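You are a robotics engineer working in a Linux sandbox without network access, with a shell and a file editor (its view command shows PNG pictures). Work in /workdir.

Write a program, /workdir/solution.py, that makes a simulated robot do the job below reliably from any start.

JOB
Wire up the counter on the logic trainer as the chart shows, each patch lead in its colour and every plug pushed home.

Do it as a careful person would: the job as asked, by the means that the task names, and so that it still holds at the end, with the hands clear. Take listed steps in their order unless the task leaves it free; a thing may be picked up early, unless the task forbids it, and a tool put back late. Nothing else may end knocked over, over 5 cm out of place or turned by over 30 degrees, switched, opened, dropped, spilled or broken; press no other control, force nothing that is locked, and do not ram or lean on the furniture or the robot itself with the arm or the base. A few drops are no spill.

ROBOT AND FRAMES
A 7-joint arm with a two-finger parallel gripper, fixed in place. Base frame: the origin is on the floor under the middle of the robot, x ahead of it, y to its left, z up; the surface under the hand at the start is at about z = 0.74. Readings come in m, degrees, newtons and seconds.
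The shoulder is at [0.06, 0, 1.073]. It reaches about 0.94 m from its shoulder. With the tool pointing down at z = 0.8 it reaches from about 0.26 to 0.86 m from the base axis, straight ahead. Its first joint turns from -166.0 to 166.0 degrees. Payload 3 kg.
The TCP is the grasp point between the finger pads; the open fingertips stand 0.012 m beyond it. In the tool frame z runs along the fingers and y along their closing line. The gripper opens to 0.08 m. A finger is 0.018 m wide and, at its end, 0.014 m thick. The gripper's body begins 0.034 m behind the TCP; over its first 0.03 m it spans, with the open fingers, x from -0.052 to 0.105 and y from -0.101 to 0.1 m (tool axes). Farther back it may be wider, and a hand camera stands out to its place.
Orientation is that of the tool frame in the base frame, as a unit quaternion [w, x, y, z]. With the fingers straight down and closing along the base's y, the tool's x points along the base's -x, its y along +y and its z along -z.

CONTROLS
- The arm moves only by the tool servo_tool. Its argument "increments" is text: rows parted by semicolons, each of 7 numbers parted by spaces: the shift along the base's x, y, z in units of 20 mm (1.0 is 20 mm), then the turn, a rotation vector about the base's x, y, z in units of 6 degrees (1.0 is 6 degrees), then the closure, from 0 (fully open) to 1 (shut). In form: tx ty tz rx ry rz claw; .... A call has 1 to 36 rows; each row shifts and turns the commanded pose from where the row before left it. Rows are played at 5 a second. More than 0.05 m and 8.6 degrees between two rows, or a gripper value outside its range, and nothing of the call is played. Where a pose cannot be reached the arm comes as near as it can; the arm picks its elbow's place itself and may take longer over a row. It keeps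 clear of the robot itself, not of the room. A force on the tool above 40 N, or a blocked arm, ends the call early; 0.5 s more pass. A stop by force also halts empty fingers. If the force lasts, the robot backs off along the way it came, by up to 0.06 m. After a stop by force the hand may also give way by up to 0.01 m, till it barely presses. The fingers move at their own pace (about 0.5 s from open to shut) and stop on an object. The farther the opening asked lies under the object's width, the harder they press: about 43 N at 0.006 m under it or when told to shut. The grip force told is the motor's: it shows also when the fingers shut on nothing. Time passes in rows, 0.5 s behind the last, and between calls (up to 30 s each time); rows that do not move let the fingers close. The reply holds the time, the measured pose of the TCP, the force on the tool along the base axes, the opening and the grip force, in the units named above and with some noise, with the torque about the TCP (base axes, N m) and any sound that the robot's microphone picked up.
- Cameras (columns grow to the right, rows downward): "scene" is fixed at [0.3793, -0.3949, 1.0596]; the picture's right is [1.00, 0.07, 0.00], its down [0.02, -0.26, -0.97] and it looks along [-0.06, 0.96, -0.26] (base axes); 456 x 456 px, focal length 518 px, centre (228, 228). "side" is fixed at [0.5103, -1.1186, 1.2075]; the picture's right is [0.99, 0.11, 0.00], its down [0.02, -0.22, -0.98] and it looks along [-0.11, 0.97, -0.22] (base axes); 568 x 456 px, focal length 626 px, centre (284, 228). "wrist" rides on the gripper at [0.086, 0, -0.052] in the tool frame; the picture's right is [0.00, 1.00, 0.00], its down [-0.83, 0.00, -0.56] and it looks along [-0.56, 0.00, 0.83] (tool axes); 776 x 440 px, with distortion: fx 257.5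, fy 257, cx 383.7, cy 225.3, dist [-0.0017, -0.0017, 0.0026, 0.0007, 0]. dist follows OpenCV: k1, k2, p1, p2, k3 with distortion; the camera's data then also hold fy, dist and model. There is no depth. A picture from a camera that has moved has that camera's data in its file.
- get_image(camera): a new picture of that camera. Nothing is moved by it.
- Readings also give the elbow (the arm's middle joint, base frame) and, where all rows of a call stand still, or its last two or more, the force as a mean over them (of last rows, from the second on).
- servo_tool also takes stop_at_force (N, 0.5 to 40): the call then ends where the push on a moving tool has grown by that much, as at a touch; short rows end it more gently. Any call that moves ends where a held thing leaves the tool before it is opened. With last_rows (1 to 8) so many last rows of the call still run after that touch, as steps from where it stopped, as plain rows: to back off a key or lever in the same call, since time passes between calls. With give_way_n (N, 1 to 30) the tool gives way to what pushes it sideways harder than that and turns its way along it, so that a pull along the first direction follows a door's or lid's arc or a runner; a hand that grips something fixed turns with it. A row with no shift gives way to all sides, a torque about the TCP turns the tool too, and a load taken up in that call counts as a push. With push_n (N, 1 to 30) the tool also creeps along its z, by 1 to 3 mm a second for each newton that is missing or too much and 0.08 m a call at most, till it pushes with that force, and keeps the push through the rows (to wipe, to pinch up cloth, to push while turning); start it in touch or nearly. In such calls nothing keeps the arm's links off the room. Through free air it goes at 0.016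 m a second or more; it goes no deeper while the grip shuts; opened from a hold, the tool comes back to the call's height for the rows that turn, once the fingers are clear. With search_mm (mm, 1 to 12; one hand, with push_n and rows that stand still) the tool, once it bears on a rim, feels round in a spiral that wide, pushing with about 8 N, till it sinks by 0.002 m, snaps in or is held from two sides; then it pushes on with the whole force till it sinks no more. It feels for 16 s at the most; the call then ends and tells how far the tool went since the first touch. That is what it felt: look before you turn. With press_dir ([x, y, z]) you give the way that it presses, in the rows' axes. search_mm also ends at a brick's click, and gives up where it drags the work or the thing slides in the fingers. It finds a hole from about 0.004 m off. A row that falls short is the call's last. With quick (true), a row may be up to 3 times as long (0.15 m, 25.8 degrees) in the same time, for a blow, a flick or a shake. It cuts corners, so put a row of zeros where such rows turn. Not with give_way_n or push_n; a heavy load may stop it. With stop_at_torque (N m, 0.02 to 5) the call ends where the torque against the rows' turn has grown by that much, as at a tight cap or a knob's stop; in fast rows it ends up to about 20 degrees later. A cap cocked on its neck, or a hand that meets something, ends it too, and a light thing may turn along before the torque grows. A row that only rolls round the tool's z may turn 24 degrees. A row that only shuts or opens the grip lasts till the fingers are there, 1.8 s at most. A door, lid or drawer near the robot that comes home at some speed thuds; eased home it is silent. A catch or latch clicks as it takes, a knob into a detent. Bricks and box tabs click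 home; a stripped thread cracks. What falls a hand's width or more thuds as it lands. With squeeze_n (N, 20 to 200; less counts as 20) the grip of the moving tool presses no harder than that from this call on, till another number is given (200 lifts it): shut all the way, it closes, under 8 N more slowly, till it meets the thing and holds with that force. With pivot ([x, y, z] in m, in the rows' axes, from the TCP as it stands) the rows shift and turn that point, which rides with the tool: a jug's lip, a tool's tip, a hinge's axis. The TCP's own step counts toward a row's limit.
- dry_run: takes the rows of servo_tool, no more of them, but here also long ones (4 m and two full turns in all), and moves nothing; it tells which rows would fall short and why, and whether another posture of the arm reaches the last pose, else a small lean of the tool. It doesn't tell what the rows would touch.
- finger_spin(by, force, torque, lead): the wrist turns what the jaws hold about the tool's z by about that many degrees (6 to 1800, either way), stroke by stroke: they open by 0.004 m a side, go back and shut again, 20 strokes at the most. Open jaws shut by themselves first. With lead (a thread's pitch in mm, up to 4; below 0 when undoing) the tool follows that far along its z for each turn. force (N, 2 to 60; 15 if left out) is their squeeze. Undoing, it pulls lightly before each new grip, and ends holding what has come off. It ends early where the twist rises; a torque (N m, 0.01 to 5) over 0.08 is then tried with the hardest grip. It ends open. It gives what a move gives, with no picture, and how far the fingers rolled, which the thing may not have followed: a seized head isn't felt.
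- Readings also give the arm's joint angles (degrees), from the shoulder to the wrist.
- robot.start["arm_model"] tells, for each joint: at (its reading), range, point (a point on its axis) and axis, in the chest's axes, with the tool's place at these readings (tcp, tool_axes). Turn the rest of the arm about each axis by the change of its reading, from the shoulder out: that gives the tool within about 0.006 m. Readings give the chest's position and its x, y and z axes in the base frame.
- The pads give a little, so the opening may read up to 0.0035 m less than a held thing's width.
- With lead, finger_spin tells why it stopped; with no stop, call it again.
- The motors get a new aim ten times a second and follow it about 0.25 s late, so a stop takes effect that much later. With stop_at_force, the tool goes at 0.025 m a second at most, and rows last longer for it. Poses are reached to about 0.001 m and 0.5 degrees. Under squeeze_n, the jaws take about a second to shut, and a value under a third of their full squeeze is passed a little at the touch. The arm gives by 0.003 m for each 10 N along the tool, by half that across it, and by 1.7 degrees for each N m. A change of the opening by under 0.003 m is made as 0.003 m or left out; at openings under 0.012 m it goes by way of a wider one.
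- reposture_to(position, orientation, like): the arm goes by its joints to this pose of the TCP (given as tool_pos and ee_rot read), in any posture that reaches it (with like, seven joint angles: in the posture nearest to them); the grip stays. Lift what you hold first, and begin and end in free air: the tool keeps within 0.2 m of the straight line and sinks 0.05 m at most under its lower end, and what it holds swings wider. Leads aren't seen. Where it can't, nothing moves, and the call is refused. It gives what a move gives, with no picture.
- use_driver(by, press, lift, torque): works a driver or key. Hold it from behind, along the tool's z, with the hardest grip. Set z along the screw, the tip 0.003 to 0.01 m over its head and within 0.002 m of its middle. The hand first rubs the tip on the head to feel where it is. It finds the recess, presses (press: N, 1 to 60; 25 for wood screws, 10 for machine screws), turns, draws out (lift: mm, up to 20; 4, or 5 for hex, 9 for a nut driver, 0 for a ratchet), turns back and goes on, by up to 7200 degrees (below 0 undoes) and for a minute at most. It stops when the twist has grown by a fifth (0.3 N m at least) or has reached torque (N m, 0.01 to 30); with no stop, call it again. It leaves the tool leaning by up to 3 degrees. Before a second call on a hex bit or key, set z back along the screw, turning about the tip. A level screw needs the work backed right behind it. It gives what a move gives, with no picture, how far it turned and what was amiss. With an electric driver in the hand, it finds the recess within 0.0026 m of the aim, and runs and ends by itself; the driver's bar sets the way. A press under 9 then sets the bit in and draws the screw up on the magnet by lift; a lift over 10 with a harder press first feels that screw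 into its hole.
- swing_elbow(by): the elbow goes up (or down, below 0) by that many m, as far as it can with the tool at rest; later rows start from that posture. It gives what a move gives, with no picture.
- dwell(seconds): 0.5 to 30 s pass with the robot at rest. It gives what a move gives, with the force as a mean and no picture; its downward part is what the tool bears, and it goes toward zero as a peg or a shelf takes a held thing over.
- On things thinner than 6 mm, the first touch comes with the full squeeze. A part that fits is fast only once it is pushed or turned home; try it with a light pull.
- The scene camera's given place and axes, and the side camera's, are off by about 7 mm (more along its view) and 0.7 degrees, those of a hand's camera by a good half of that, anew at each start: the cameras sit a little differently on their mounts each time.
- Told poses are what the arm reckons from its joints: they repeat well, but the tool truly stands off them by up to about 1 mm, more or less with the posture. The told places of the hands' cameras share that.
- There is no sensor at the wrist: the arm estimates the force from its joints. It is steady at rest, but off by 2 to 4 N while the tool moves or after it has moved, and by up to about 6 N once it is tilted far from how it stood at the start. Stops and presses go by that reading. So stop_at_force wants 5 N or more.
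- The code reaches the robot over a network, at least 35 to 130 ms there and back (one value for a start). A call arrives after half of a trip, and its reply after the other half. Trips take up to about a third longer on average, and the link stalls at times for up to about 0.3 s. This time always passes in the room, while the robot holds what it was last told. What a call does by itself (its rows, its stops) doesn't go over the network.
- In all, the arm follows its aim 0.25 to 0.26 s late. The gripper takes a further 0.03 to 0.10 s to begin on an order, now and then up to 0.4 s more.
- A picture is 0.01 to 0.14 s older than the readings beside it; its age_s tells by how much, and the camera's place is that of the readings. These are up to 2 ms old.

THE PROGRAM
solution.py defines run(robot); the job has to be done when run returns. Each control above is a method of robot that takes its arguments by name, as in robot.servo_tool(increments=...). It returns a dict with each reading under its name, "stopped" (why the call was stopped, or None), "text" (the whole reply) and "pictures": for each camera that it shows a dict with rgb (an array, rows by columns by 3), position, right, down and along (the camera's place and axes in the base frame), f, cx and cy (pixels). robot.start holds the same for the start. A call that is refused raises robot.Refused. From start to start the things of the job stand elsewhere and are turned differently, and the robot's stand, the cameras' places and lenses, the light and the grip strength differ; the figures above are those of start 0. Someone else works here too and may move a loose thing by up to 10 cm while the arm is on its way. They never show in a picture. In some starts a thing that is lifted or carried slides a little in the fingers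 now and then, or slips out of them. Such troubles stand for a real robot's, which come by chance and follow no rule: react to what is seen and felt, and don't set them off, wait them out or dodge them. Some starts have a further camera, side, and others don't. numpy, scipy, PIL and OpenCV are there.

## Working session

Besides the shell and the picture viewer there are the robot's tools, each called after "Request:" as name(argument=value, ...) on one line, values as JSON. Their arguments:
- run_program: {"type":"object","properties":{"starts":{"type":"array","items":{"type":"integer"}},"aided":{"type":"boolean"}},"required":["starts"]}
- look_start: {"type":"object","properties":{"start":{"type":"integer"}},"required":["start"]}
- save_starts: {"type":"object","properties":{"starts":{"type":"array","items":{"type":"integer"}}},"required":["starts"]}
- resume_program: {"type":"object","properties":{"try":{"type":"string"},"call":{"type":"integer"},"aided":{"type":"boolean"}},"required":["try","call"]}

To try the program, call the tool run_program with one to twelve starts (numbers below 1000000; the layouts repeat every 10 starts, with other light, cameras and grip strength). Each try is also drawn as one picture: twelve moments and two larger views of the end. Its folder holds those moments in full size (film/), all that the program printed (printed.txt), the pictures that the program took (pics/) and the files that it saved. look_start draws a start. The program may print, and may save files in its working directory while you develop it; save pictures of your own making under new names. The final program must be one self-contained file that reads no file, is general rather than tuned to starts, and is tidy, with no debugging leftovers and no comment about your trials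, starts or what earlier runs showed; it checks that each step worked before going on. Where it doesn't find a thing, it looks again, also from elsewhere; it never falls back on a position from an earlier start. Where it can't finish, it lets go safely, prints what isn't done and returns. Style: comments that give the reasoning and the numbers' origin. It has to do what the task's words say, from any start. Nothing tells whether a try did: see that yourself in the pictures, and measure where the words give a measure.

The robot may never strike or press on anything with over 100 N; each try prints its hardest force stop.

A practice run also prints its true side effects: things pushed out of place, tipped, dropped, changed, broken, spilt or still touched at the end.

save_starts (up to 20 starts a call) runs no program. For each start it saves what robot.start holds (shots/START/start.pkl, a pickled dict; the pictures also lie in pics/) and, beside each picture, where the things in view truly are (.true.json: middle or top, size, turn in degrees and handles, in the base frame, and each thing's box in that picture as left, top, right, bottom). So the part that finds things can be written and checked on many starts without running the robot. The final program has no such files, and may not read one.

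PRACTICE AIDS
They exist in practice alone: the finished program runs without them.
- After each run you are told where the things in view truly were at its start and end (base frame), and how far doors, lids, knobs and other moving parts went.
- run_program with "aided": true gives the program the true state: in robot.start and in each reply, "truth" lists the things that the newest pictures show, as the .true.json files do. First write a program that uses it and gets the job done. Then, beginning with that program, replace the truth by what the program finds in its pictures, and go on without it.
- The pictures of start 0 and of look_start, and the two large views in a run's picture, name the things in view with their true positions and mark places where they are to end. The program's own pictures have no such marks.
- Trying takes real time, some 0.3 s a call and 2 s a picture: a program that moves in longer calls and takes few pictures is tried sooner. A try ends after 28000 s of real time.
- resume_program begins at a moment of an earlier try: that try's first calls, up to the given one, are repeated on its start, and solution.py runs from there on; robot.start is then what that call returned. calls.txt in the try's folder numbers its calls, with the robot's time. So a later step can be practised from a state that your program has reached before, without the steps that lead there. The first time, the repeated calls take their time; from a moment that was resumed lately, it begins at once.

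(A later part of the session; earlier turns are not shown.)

View /workdir/view/wa.png

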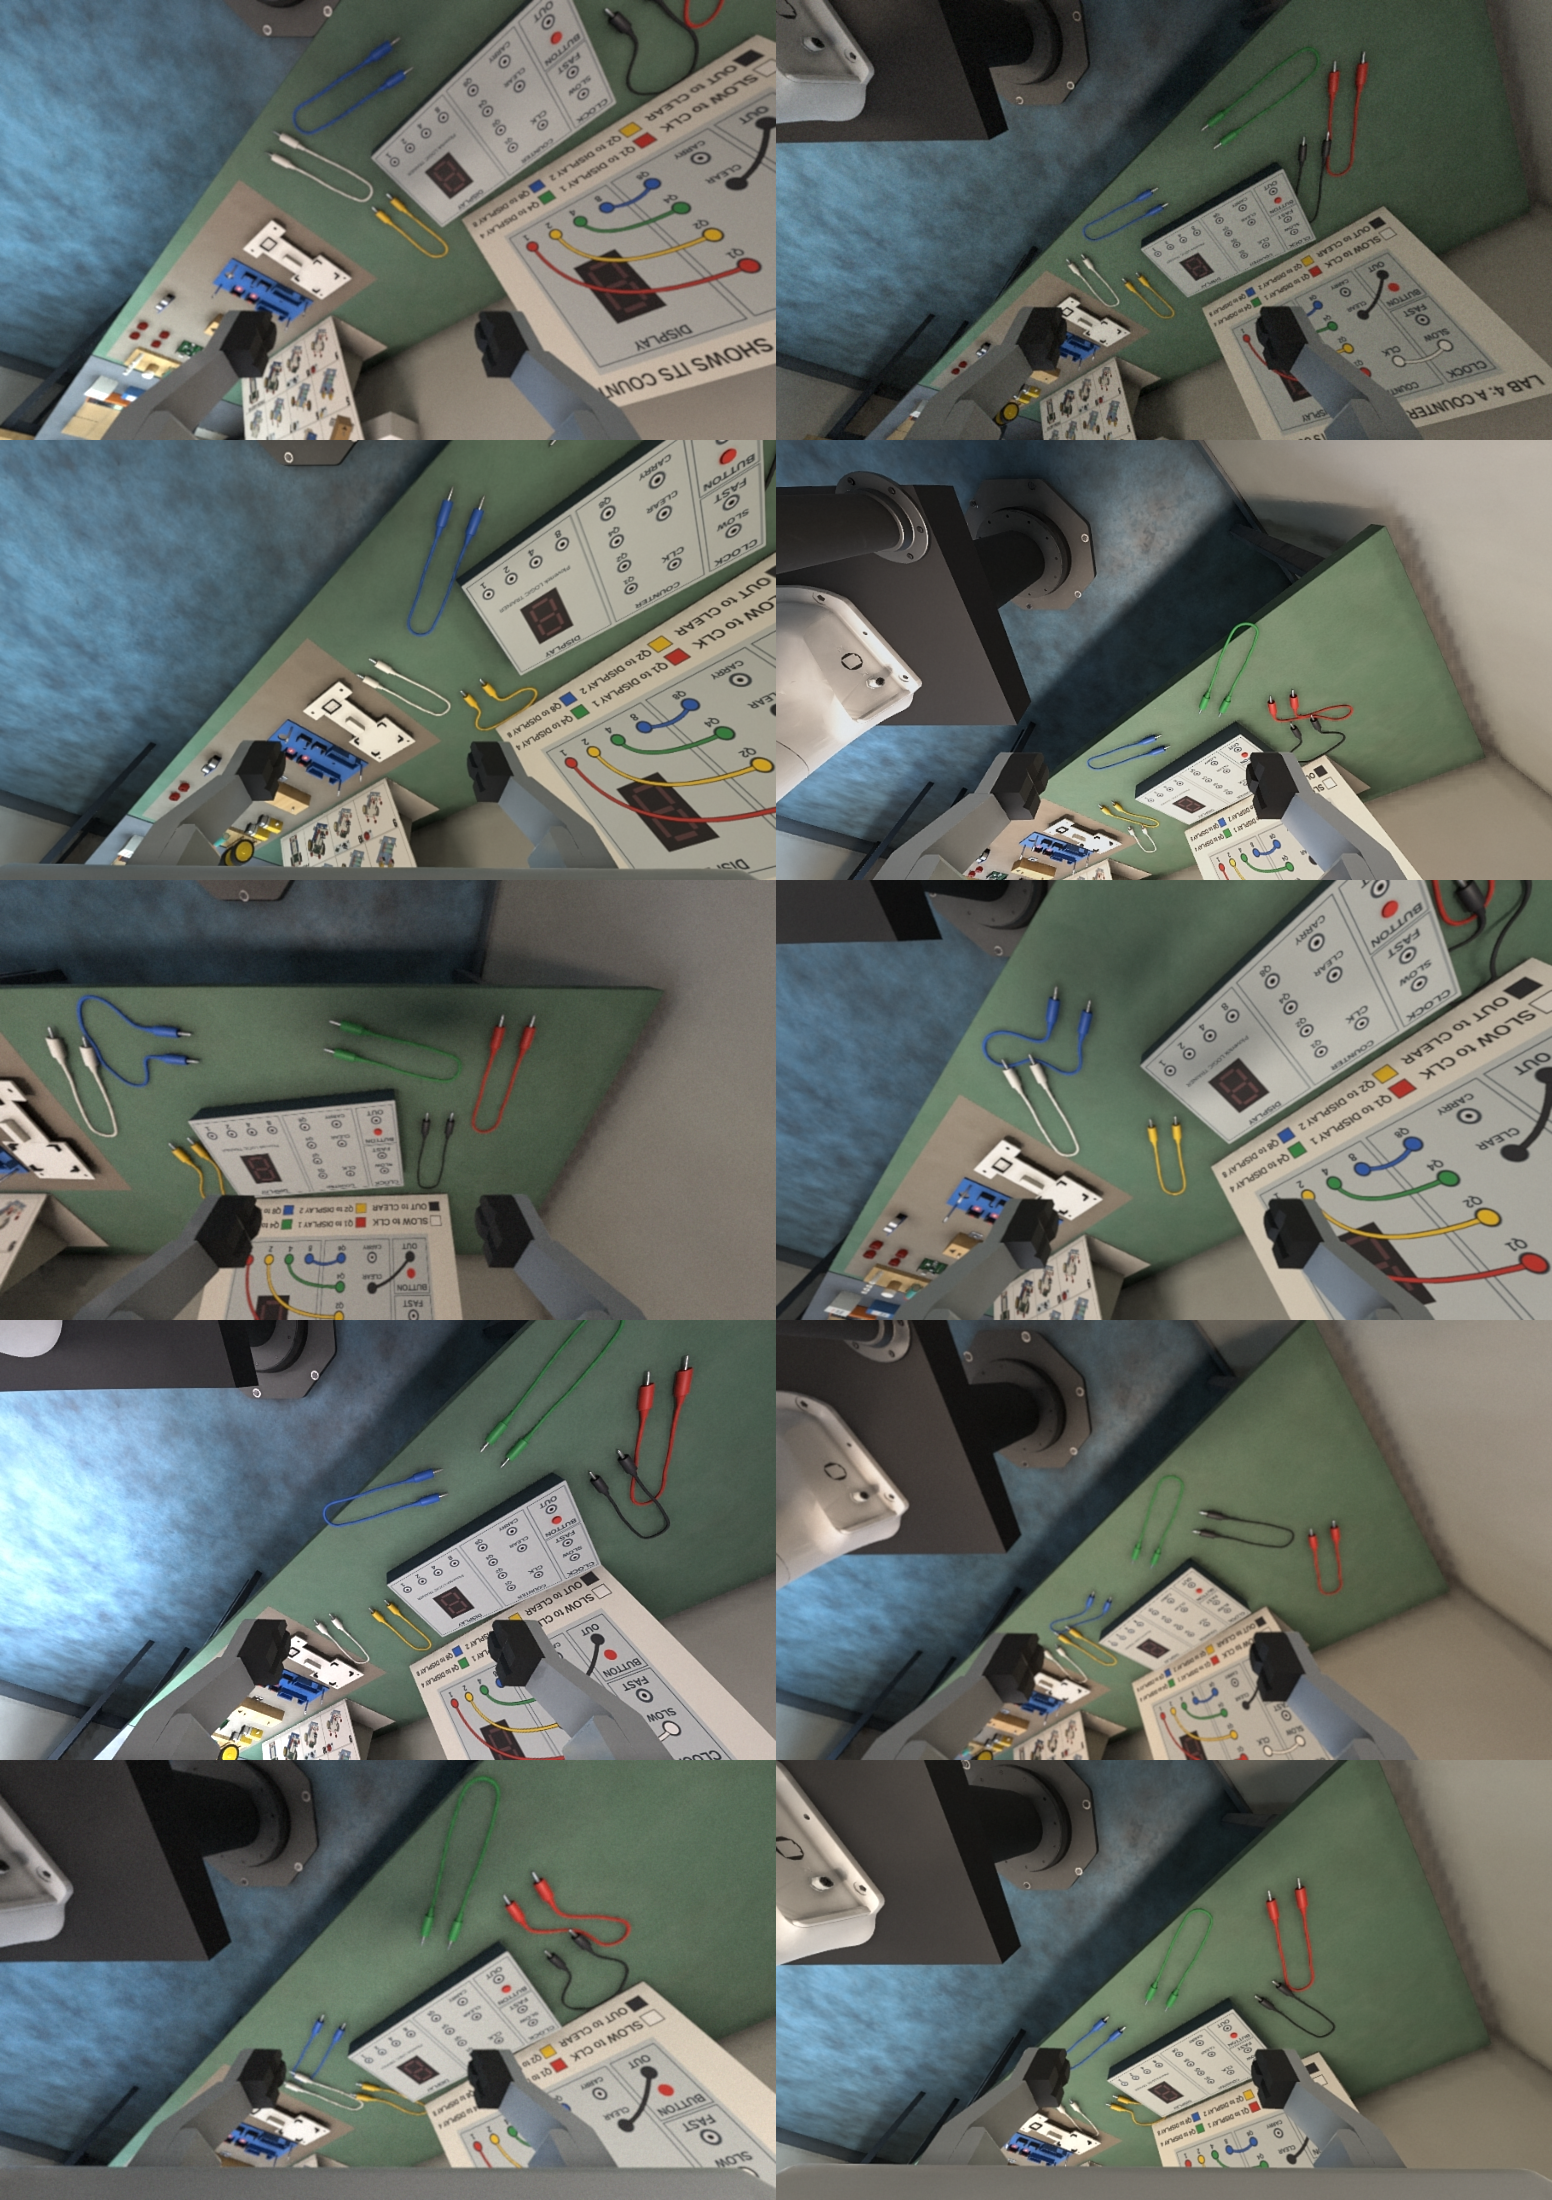

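View /workdir/view/sa.png

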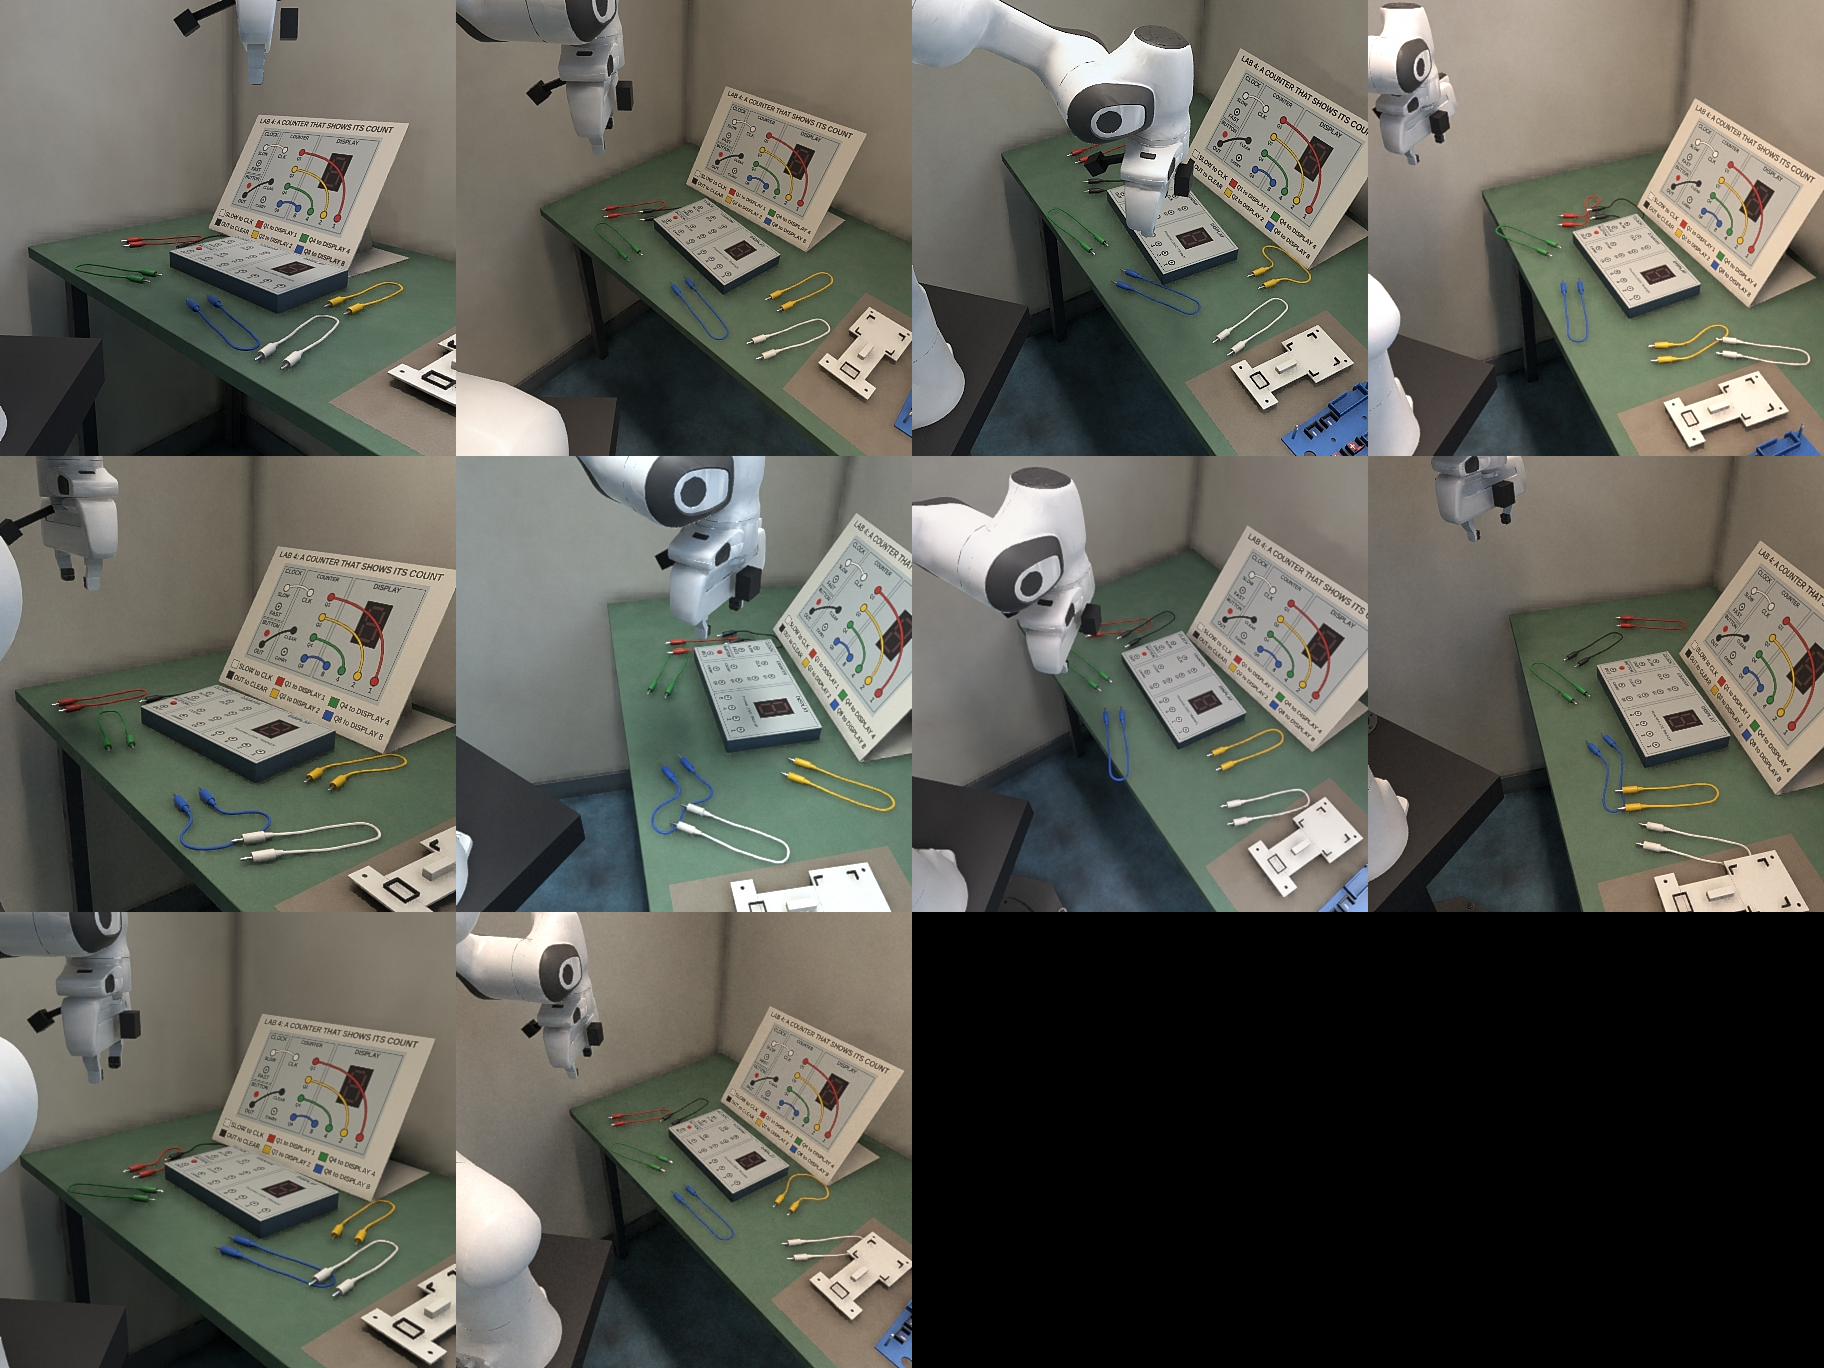

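View /workdir/view/wb.png

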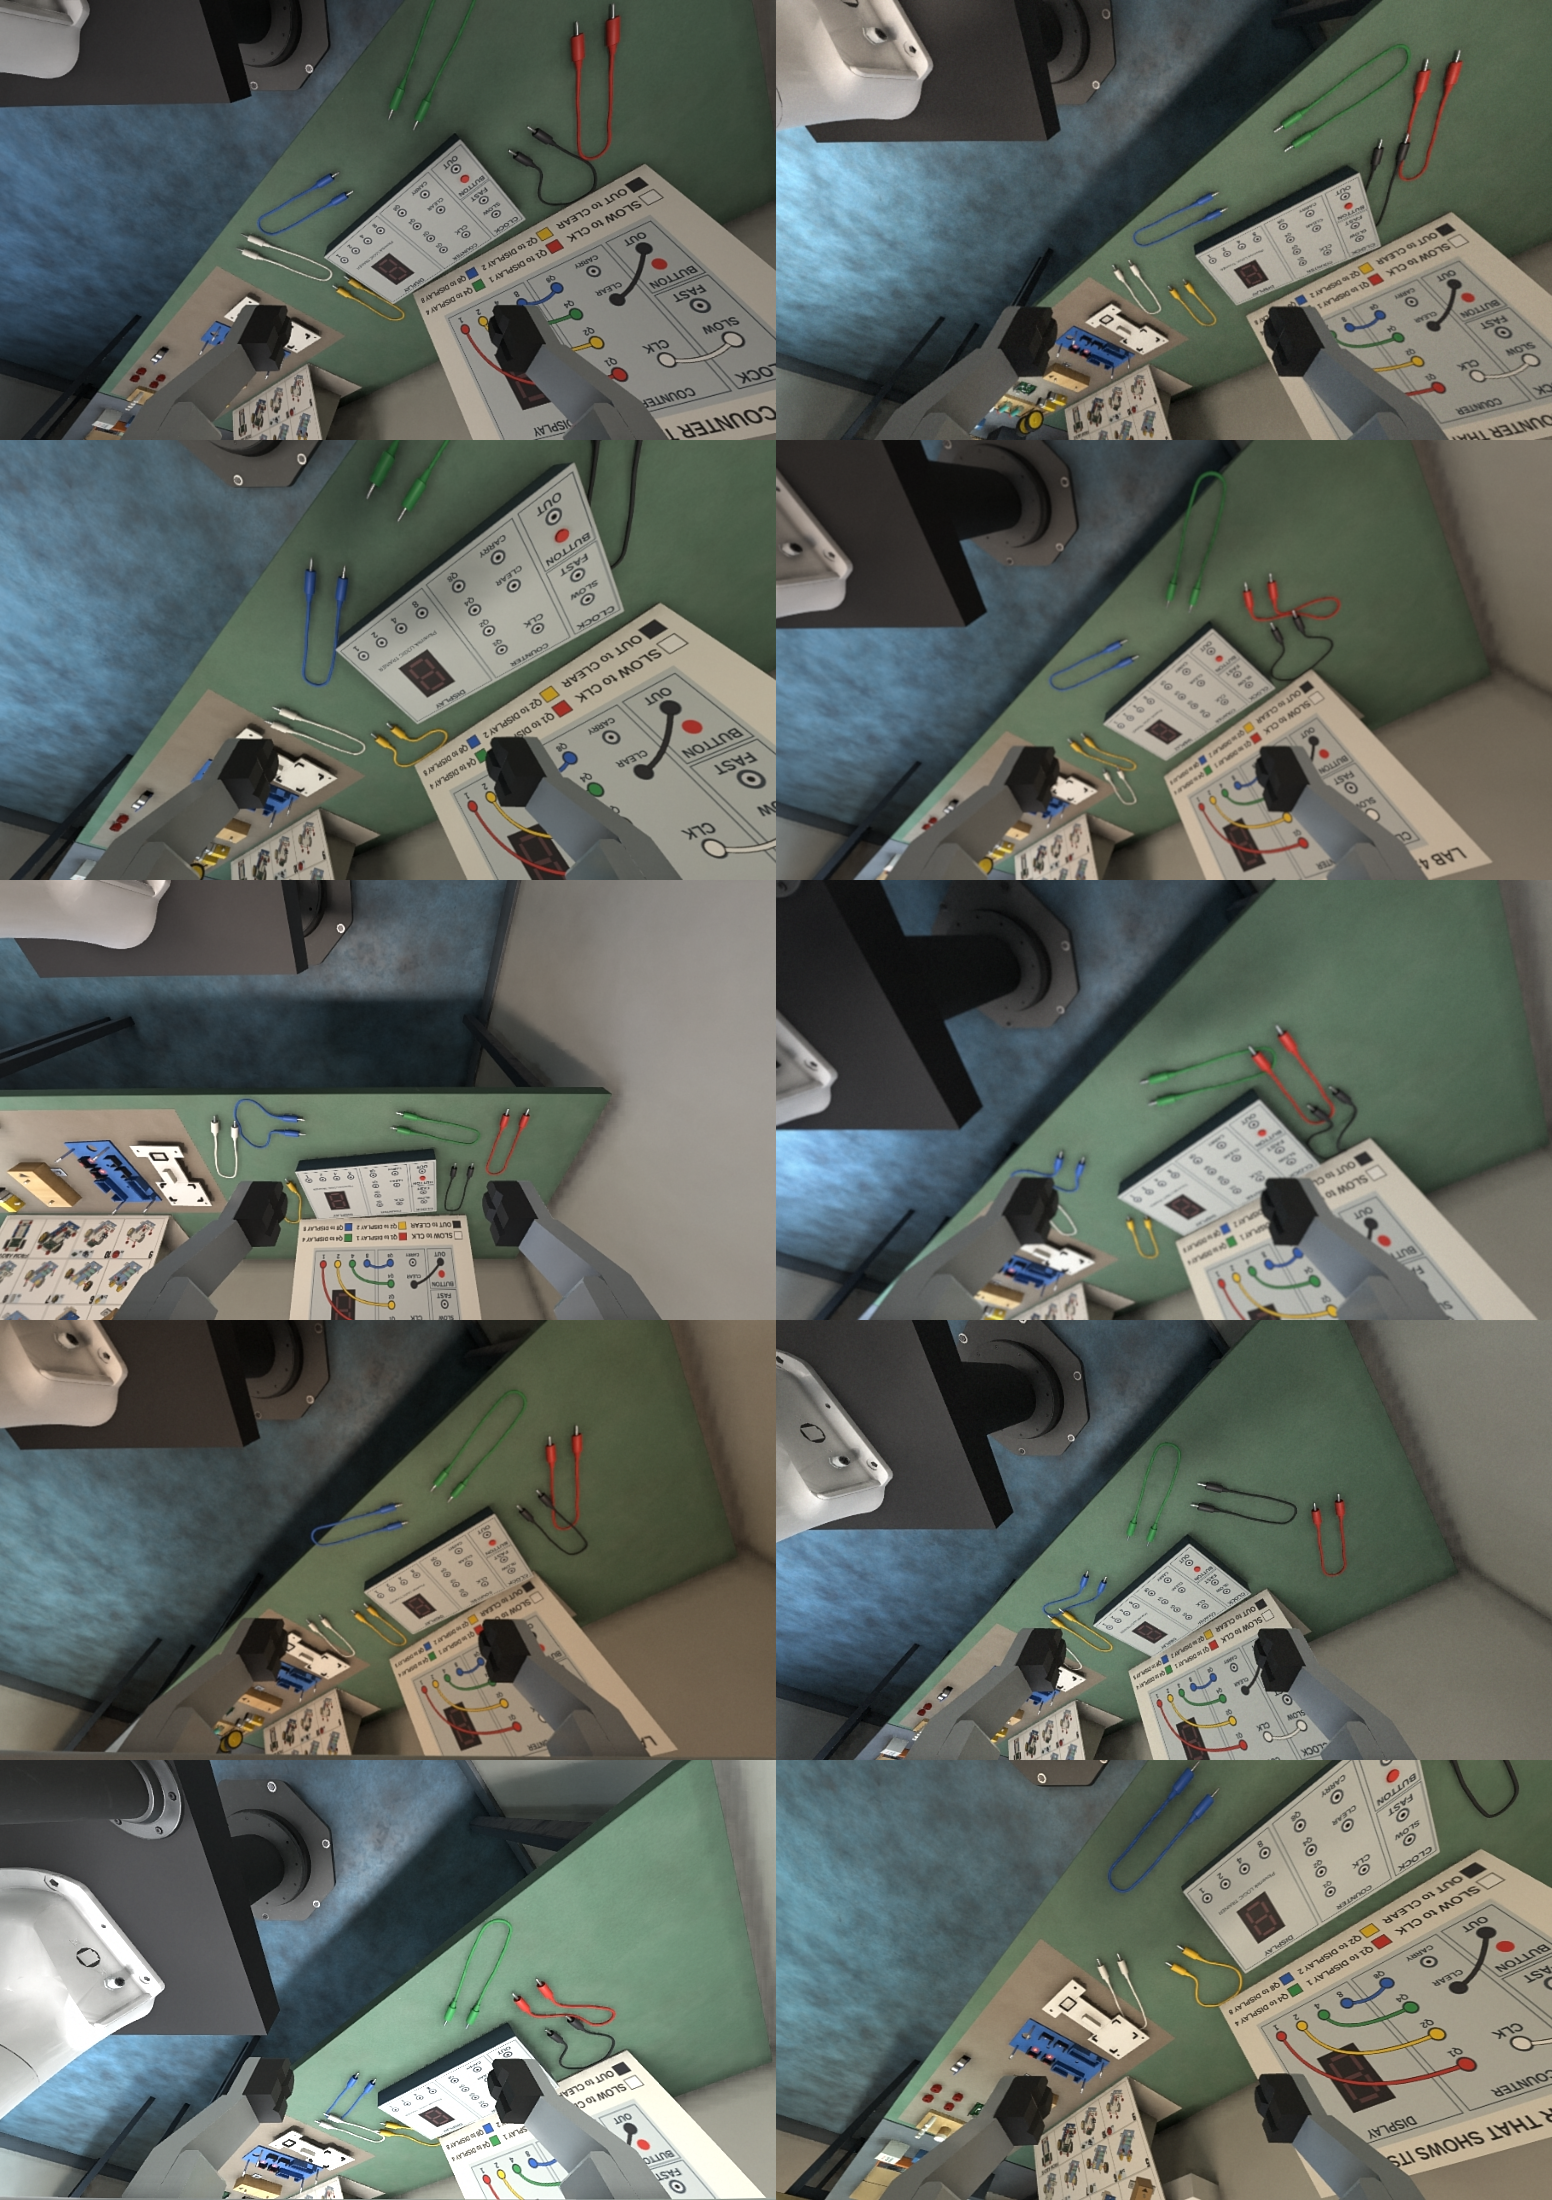

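```bash
cd /workdir; python3 -c "
import json,glob
for i in range(20):
  th={}
  for f in glob.glob(f'shots/{i}/pics/*.true.json'):
    for t in json.load(open(f))['things']:
      th[(t['name'],tuple(t['centre']))]=t
  print(i, sorted(set(k[0] for k in th if 'patch' not in k[0])))
  if i in (0,1,2,10):
    for k in sorted(th): print('   ',{a:b for a,b in th[k].items() if a not in('box',)})
"; cat shots/2/pics/000_wrist.json shots/8/pics/000_wrist.json
```

```text
0 []
    {'name': 'black patch lead', 'centre': [0.271, 0.685, 0.742], 'corners': [[0.215, 0.646, 0.746], [0.247, 0.629, 0.746], [0.311, 0.709, 0.742], [0.277, 0.734, 0.742]], 'top_z': 0.746}
    {'name': 'black patch plug', 'centre': [0.204, 0.625, 0.746], 'size': [0.012, 0.012, 0.05], 'yaw': -28.0, 'tilt': 90, 'foot_top_z': [0.74, 0.752]}
    {'name': 'black patch plug', 'centre': [0.236, 0.608, 0.746], 'size': [0.012, 0.012, 0.05], 'yaw': -28.0, 'tilt': 90, 'foot_top_z': [0.74, 0.752]}
    {'name': 'blue patch lead', 'centre': [0.331, 0.258, 0.742], 'corners': [[0.347, 0.201, 0.742], [0.371, 0.213, 0.742], [0.311, 0.326, 0.746], [0.28, 0.307, 0.746]], 'top_z': 0.746}
    {'name': 'green patch lead', 'centre': [0.083, 0.481, 0.742], 'corners': [[0.027, 0.49, 0.742], [0.139, 0.438, 0.746], [0.153, 0.471, 0.746], [0.038, 0.514, 0.742]], 'top_z': 0.746}
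    {'name': 'green patch plug', 'centre': [0.16, 0.429, 0.746], 'size': [0.012, 0.012, 0.05], 'yaw': 67.0, 'tilt': 90, 'foot_top_z': [0.74, 0.752]}
    {'name': 'green patch plug', 'centre': [0.174, 0.462, 0.746], 'size': [0.012, 0.012, 0.05], 'yaw': 67.0, 'tilt': 90, 'foot_top_z': [0.74, 0.752]}
    {'name': 'red patch lead', 'centre': [0.179, 0.688, 0.742], 'corners': [[0.125, 0.643, 0.746], [0.236, 0.699, 0.742], [0.228, 0.724, 0.742], [0.109, 0.676, 0.746]], 'top_z': 0.746}
    {'name': 'red patch plug', 'centre': [0.089, 0.666, 0.746], 'size': [0.012, 0.012, 0.05], 'yaw': -65.0, 'tilt': 90, 'foot_top_z': [0.74, 0.752]}
    {'name': 'red patch plug', 'centre': [0.104, 0.633, 0.746], 'size': [0.012, 0.012, 0.05], 'yaw': -65.0, 'tilt': 90, 'foot_top_z': [0.74, 0.752]}
    {'name': 'white patch lead', 'centre': [0.444, 0.257, 0.742], 'corners': [[0.393, 0.208, 0.746], [0.423, 0.189, 0.746], [0.484, 0.296, 0.742], [0.462, 0.31, 0.742]], 'top_z': 0.746}
    {'name': 'white patch plug', 'centre': [0.381, 0.189, 0.746], 'size': [0.012, 0.012, 0.05], 'yaw': -32.0, 'tilt': 90, 'foot_top_z': [0.74, 0.752]}
    {'name': 'white patch plug', 'centre': [0.411, 0.17, 0.746], 'size': [0.012, 0.012, 0.05], 'yaw': -32.0, 'tilt': 90, 'foot_top_z': [0.74, 0.752]}
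    {'name': 'yellow patch lead', 'centre': [0.562, 0.406, 0.742], 'corners': [[0.502, 0.369, 0.746], [0.528, 0.344, 0.746], [0.609, 0.435, 0.742], [0.592, 0.455, 0.742]], 'top_z': 0.746}
    {'name': 'yellow patch plug', 'centre': [0.486, 0.353, 0.746], 'size': [0.012, 0.012, 0.05], 'yaw': -45.0, 'tilt': 90, 'foot_top_z': [0.74, 0.752]}
    {'name': 'yellow patch plug', 'centre': [0.512, 0.328, 0.746], 'size': [0.012, 0.012, 0.05], 'yaw': -45.0, 'tilt': 90, 'foot_top_z': [0.74, 0.752]}
1 []
    {'name': 'black patch lead', 'centre': [0.266, 0.75, 0.742], 'corners': [[0.204, 0.718, 0.746], [0.322, 0.75, 0.742], [0.317, 0.775, 0.742], [0.196, 0.753, 0.746]], 'top_z': 0.746}
    {'name': 'black patch plug', 'centre': [0.174, 0.748, 0.746], 'size': [0.012, 0.012, 0.05], 'yaw': -77.0, 'tilt': 90, 'foot_top_z': [0.74, 0.752]}
    {'name': 'black patch plug', 'centre': [0.181, 0.713, 0.746], 'size': [0.012, 0.012, 0.05], 'yaw': -78.0, 'tilt': 90, 'foot_top_z': [0.74, 0.752]}
    {'name': 'blue patch lead', 'centre': [0.321, 0.392, 0.742], 'corners': [[0.338, 0.336, 0.742], [0.361, 0.348, 0.742], [0.3, 0.46, 0.746], [0.27, 0.441, 0.746]], 'top_z': 0.746}
    {'name': 'green patch lead', 'centre': [0.09, 0.648, 0.742], 'corners': [[0.119, 0.584, 0.746], [0.147, 0.607, 0.746], [0.065, 0.698, 0.742], [0.044, 0.683, 0.742]], 'top_z': 0.746}
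    {'name': 'green patch plug', 'centre': [0.133, 0.566, 0.746], 'size': [0.012, 0.012, 0.05], 'yaw': 39.0, 'tilt': 90, 'foot_top_z': [0.74, 0.752]}
    {'name': 'green patch plug', 'centre': [0.161, 0.589, 0.746], 'size': [0.012, 0.012, 0.05], 'yaw': 39.0, 'tilt': 90, 'foot_top_z': [0.74, 0.752]}
    {'name': 'red patch lead', 'centre': [0.163, 0.77, 0.742], 'corners': [[0.103, 0.731, 0.746], [0.222, 0.777, 0.742], [0.216, 0.799, 0.742], [0.093, 0.765, 0.746]], 'top_z': 0.746}
    {'name': 'red patch plug', 'centre': [0.071, 0.759, 0.746], 'size': [0.012, 0.012, 0.05], 'yaw': -74.0, 'tilt': 90, 'foot_top_z': [0.74, 0.752]}
    {'name': 'red patch plug', 'centre': [0.081, 0.724, 0.746], 'size': [0.012, 0.012, 0.05], 'yaw': -74.0, 'tilt': 90, 'foot_top_z': [0.74, 0.752]}
    {'name': 'white patch lead', 'centre': [0.509, 0.35, 0.742], 'corners': [[0.452, 0.307, 0.746], [0.564, 0.359, 0.742], [0.555, 0.383, 0.742], [0.439, 0.34, 0.746]], 'top_z': 0.746}
    {'name': 'white patch plug', 'centre': [0.418, 0.332, 0.746], 'size': [0.012, 0.012, 0.05], 'yaw': -68.0, 'tilt': 90, 'foot_top_z': [0.74, 0.752]}
    {'name': 'white patch plug', 'centre': [0.431, 0.298, 0.746], 'size': [0.012, 0.012, 0.05], 'yaw': -68.0, 'tilt': 90, 'foot_top_z': [0.74, 0.752]}
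    {'name': 'yellow patch lead', 'centre': [0.557, 0.477, 0.742], 'corners': [[0.508, 0.426, 0.746], [0.61, 0.498, 0.742], [0.598, 0.518, 0.742], [0.49, 0.457, 0.746]], 'top_z': 0.746}
    {'name': 'yellow patch plug', 'centre': [0.47, 0.445, 0.746], 'size': [0.012, 0.012, 0.05], 'yaw': -59.0, 'tilt': 90, 'foot_top_z': [0.74, 0.752]}
    {'name': 'yellow patch plug', 'centre': [0.488, 0.415, 0.746], 'size': [0.012, 0.012, 0.05], 'yaw': -59.0, 'tilt': 90, 'foot_top_z': [0.74, 0.752]}
2 []
    {'name': 'black patch lead', 'centre': [0.258, 0.619, 0.743], 'corners': [[0.2, 0.579, 0.746], [0.313, 0.626, 0.742], [0.305, 0.651, 0.742], [0.188, 0.613, 0.746]], 'top_z': 0.746}
    {'name': 'black patch plug', 'centre': [0.166, 0.605, 0.746], 'size': [0.012, 0.012, 0.05], 'yaw': -70.0, 'tilt': 90, 'foot_top_z': [0.74, 0.752]}
    {'name': 'black patch plug', 'centre': [0.178, 0.571, 0.746], 'size': [0.012, 0.012, 0.05], 'yaw': -70.0, 'tilt': 90, 'foot_top_z': [0.74, 0.752]}
    {'name': 'blue patch lead', 'centre': [0.414, 0.306, 0.742], 'corners': [[0.343, 0.304, 0.746], [0.466, 0.279, 0.742], [0.474, 0.304, 0.742], [0.351, 0.339, 0.746]], 'top_z': 0.746}
    {'name': 'green patch lead', 'centre': [0.157, 0.456, 0.742], 'corners': [[0.103, 0.475, 0.742], [0.204, 0.403, 0.746], [0.224, 0.433, 0.746], [0.118, 0.496, 0.742]], 'top_z': 0.746}
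    {'name': 'green patch plug', 'centre': [0.223, 0.39, 0.746], 'size': [0.012, 0.012, 0.05], 'yaw': 56.0, 'tilt': 90, 'foot_top_z': [0.74, 0.752]}
    {'name': 'green patch plug', 'centre': [0.243, 0.42, 0.746], 'size': [0.012, 0.012, 0.05], 'yaw': 56.0, 'tilt': 90, 'foot_top_z': [0.74, 0.752]}
    {'name': 'red patch lead', 'centre': [0.163, 0.761, 0.742], 'corners': [[0.106, 0.72, 0.746], [0.134, 0.697, 0.746], [0.209, 0.8, 0.742], [0.192, 0.814, 0.742]], 'top_z': 0.746}
    {'name': 'red patch plug', 'centre': [0.091, 0.702, 0.746], 'size': [0.012, 0.012, 0.05], 'yaw': -39.0, 'tilt': 90, 'foot_top_z': [0.74, 0.752]}
    {'name': 'red patch plug', 'centre': [0.119, 0.679, 0.746], 'size': [0.012, 0.012, 0.05], 'yaw': -39.0, 'tilt': 90, 'foot_top_z': [0.74, 0.752]}
    {'name': 'white patch lead', 'centre': [0.595, 0.304, 0.742], 'corners': [[0.541, 0.258, 0.746], [0.571, 0.238, 0.746], [0.636, 0.342, 0.742], [0.615, 0.357, 0.742]], 'top_z': 0.746}
    {'name': 'white patch plug', 'centre': [0.528, 0.239, 0.746], 'size': [0.012, 0.012, 0.05], 'yaw': -35.0, 'tilt': 90, 'foot_top_z': [0.74, 0.752]}
    {'name': 'white patch plug', 'centre': [0.558, 0.219, 0.746], 'size': [0.012, 0.012, 0.05], 'yaw': -35.0, 'tilt': 90, 'foot_top_z': [0.74, 0.752]}
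    {'name': 'yellow patch lead', 'centre': [0.623, 0.454, 0.742], 'corners': [[0.613, 0.402, 0.746], [0.674, 0.429, 0.742], [0.594, 0.5, 0.742], [0.575, 0.486, 0.742]], 'top_z': 0.746}
    {'name': 'yellow patch plug', 'centre': [0.571, 0.413, 0.746], 'size': [0.012, 0.012, 0.05], 'yaw': -48.0, 'tilt': 90, 'foot_top_z': [0.74, 0.752]}
    {'name': 'yellow patch plug', 'centre': [0.596, 0.387, 0.746], 'size': [0.012, 0.012, 0.05], 'yaw': -48.0, 'tilt': 90, 'foot_top_z': [0.74, 0.752]}
3 []
4 []
5 []
6 []
7 []
8 []
9 []
10 []
    {'name': 'black patch lead', 'centre': [0.271, 0.685, 0.742], 'corners': [[0.215, 0.646, 0.746], [0.247, 0.629, 0.746], [0.311, 0.709, 0.742], [0.277, 0.734, 0.742]], 'top_z': 0.746}
    {'name': 'black patch plug', 'centre': [0.204, 0.625, 0.746], 'size': [0.012, 0.012, 0.05], 'yaw': -28.0, 'tilt': 90, 'foot_top_z': [0.74, 0.752]}
    {'name': 'black patch plug', 'centre': [0.236, 0.608, 0.746], 'size': [0.012, 0.012, 0.05], 'yaw': -28.0, 'tilt': 90, 'foot_top_z': [0.74, 0.752]}
    {'name': 'blue patch lead', 'centre': [0.331, 0.258, 0.742], 'corners': [[0.347, 0.201, 0.742], [0.371, 0.213, 0.742], [0.311, 0.326, 0.746], [0.28, 0.307, 0.746]], 'top_z': 0.746}
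    {'name': 'green patch lead', 'centre': [0.083, 0.481, 0.742], 'corners': [[0.027, 0.49, 0.742], [0.139, 0.438, 0.746], [0.153, 0.471, 0.746], [0.038, 0.514, 0.742]], 'top_z': 0.746}
    {'name': 'green patch plug', 'centre': [0.16, 0.429, 0.746], 'size': [0.012, 0.012, 0.05], 'yaw': 67.0, 'tilt': 90, 'foot_top_z': [0.74, 0.752]}
    {'name': 'green patch plug', 'centre': [0.174, 0.462, 0.746], 'size': [0.012, 0.012, 0.05], 'yaw': 67.0, 'tilt': 90, 'foot_top_z': [0.74, 0.752]}
    {'name': 'red patch lead', 'centre': [0.179, 0.688, 0.742], 'corners': [[0.125, 0.643, 0.746], [0.236, 0.699, 0.742], [0.228, 0.724, 0.742], [0.109, 0.676, 0.746]], 'top_z': 0.746}
    {'name': 'red patch plug', 'centre': [0.089, 0.666, 0.746], 'size': [0.012, 0.012, 0.05], 'yaw': -65.0, 'tilt': 90, 'foot_top_z': [0.74, 0.752]}
    {'name': 'red patch plug', 'centre': [0.104, 0.633, 0.746], 'size': [0.012, 0.012, 0.05], 'yaw': -65.0, 'tilt': 90, 'foot_top_z': [0.74, 0.752]}
    {'name': 'white patch lead', 'centre': [0.444, 0.257, 0.742], 'corners': [[0.393, 0.208, 0.746], [0.423, 0.189, 0.746], [0.484, 0.296, 0.742], [0.462, 0.31, 0.742]], 'top_z': 0.746}
    {'name': 'white patch plug', 'centre': [0.381, 0.189, 0.746], 'size': [0.012, 0.012, 0.05], 'yaw': -32.0, 'tilt': 90, 'foot_top_z': [0.74, 0.752]}
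    {'name': 'white patch plug', 'centre': [0.411, 0.17, 0.746], 'size': [0.012, 0.012, 0.05], 'yaw': -32.0, 'tilt': 90, 'foot_top_z': [0.74, 0.752]}
    {'name': 'yellow patch lead', 'centre': [0.562, 0.406, 0.742], 'corners': [[0.502, 0.369, 0.746], [0.528, 0.344, 0.746], [0.609, 0.435, 0.742], [0.592, 0.455, 0.742]], 'top_z': 0.746}
    {'name': 'yellow patch plug', 'centre': [0.486, 0.353, 0.746], 'size': [0.012, 0.012, 0.05], 'yaw': -45.0, 'tilt': 90, 'foot_top_z': [0.74, 0.752]}
    {'name': 'yellow patch plug', 'centre': [0.512, 0.328, 0.746], 'size': [0.012, 0.012, 0.05], 'yaw': -45.0, 'tilt': 90, 'foot_top_z': [0.74, 0.752]}
11 []
12 []
13 []
14 []
15 []
16 []
17 []
18 []
19 []
{"position": [0.3111, 0.2399, 1.0694], "right": [-0.0003, 1.0, -0.0002], "down": [0.8267, 0.0003, 0.5627], "along": [0.5627, -0.0, -0.8267], "f": 257.5, "cx": 383.7, "cy": 225.3, "fy": 257.0, "dist": [-0.0017, -0.0017, 0.0026, 0.0007, 0], "model": "radial", "age_s": 0.044}{"position": [-0.0031, 0.4504, 1.0399], "right": [0.0004, 1.0, 0.0008], "down": [0.8272, -0.0008, 0.562], "along": [0.562, 0.0004, -0.8272], "f": 257.5, "cx": 383.7, "cy": 225.3, "fy": 257.0, "dist": [-0.0017, -0.0017, 0.0026, 0.0007, 0], "model": "radial", "age_s": 0.05}
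```

```bash
cd /workdir; python3 -c "
import cv2,numpy as np,json
def proj(c,p):
    d=np.array(p)-c['position']; return (c['cx']+c['f']*d@c['right']/(d@c['along']), c['cy']+c['f']*d@c['down']/(d@c['along']))
out=[]
import pickle
for s,cam in ((0,'scene'),(0,'side'),(8,'scene'),(4,'scene')):
    d=pickle.load(open(f'shots/{s}/start.pkl','rb')); c=d['pictures'][cam]; im=c['rgb'][:,:,::-1]
    u,v=proj(c,np.array(d['tool_pos'])+[0,0,0.04]); r=90 if cam=='scene' else 70
    M=np.array([[400/r,0,400-u*400/r],[0,400/r,400-v*400/r]])
    o=cv2.warpAffine(im,M,(800,800),flags=cv2.INTER_CUBIC)
    for x in np.arange(-0.06,0.111,0.01):
        for z in np.arange(-0.1,0.021,0.01):
            q=M@[*proj(c,np.array(d['tool_pos'])+[-x,0,-z]),1]
            cv2.circle(o,(int(q[0]),int(q[1])),3 if abs(x)+abs(z)<1e-6 else 1,(0,0,255),-1)
    out.append(o)
cv2.imwrite('view/a.png',np.vstack([np.hstack(out[:2]),np.hstack(out[2:])]))
"
```

```text
(no output)
```

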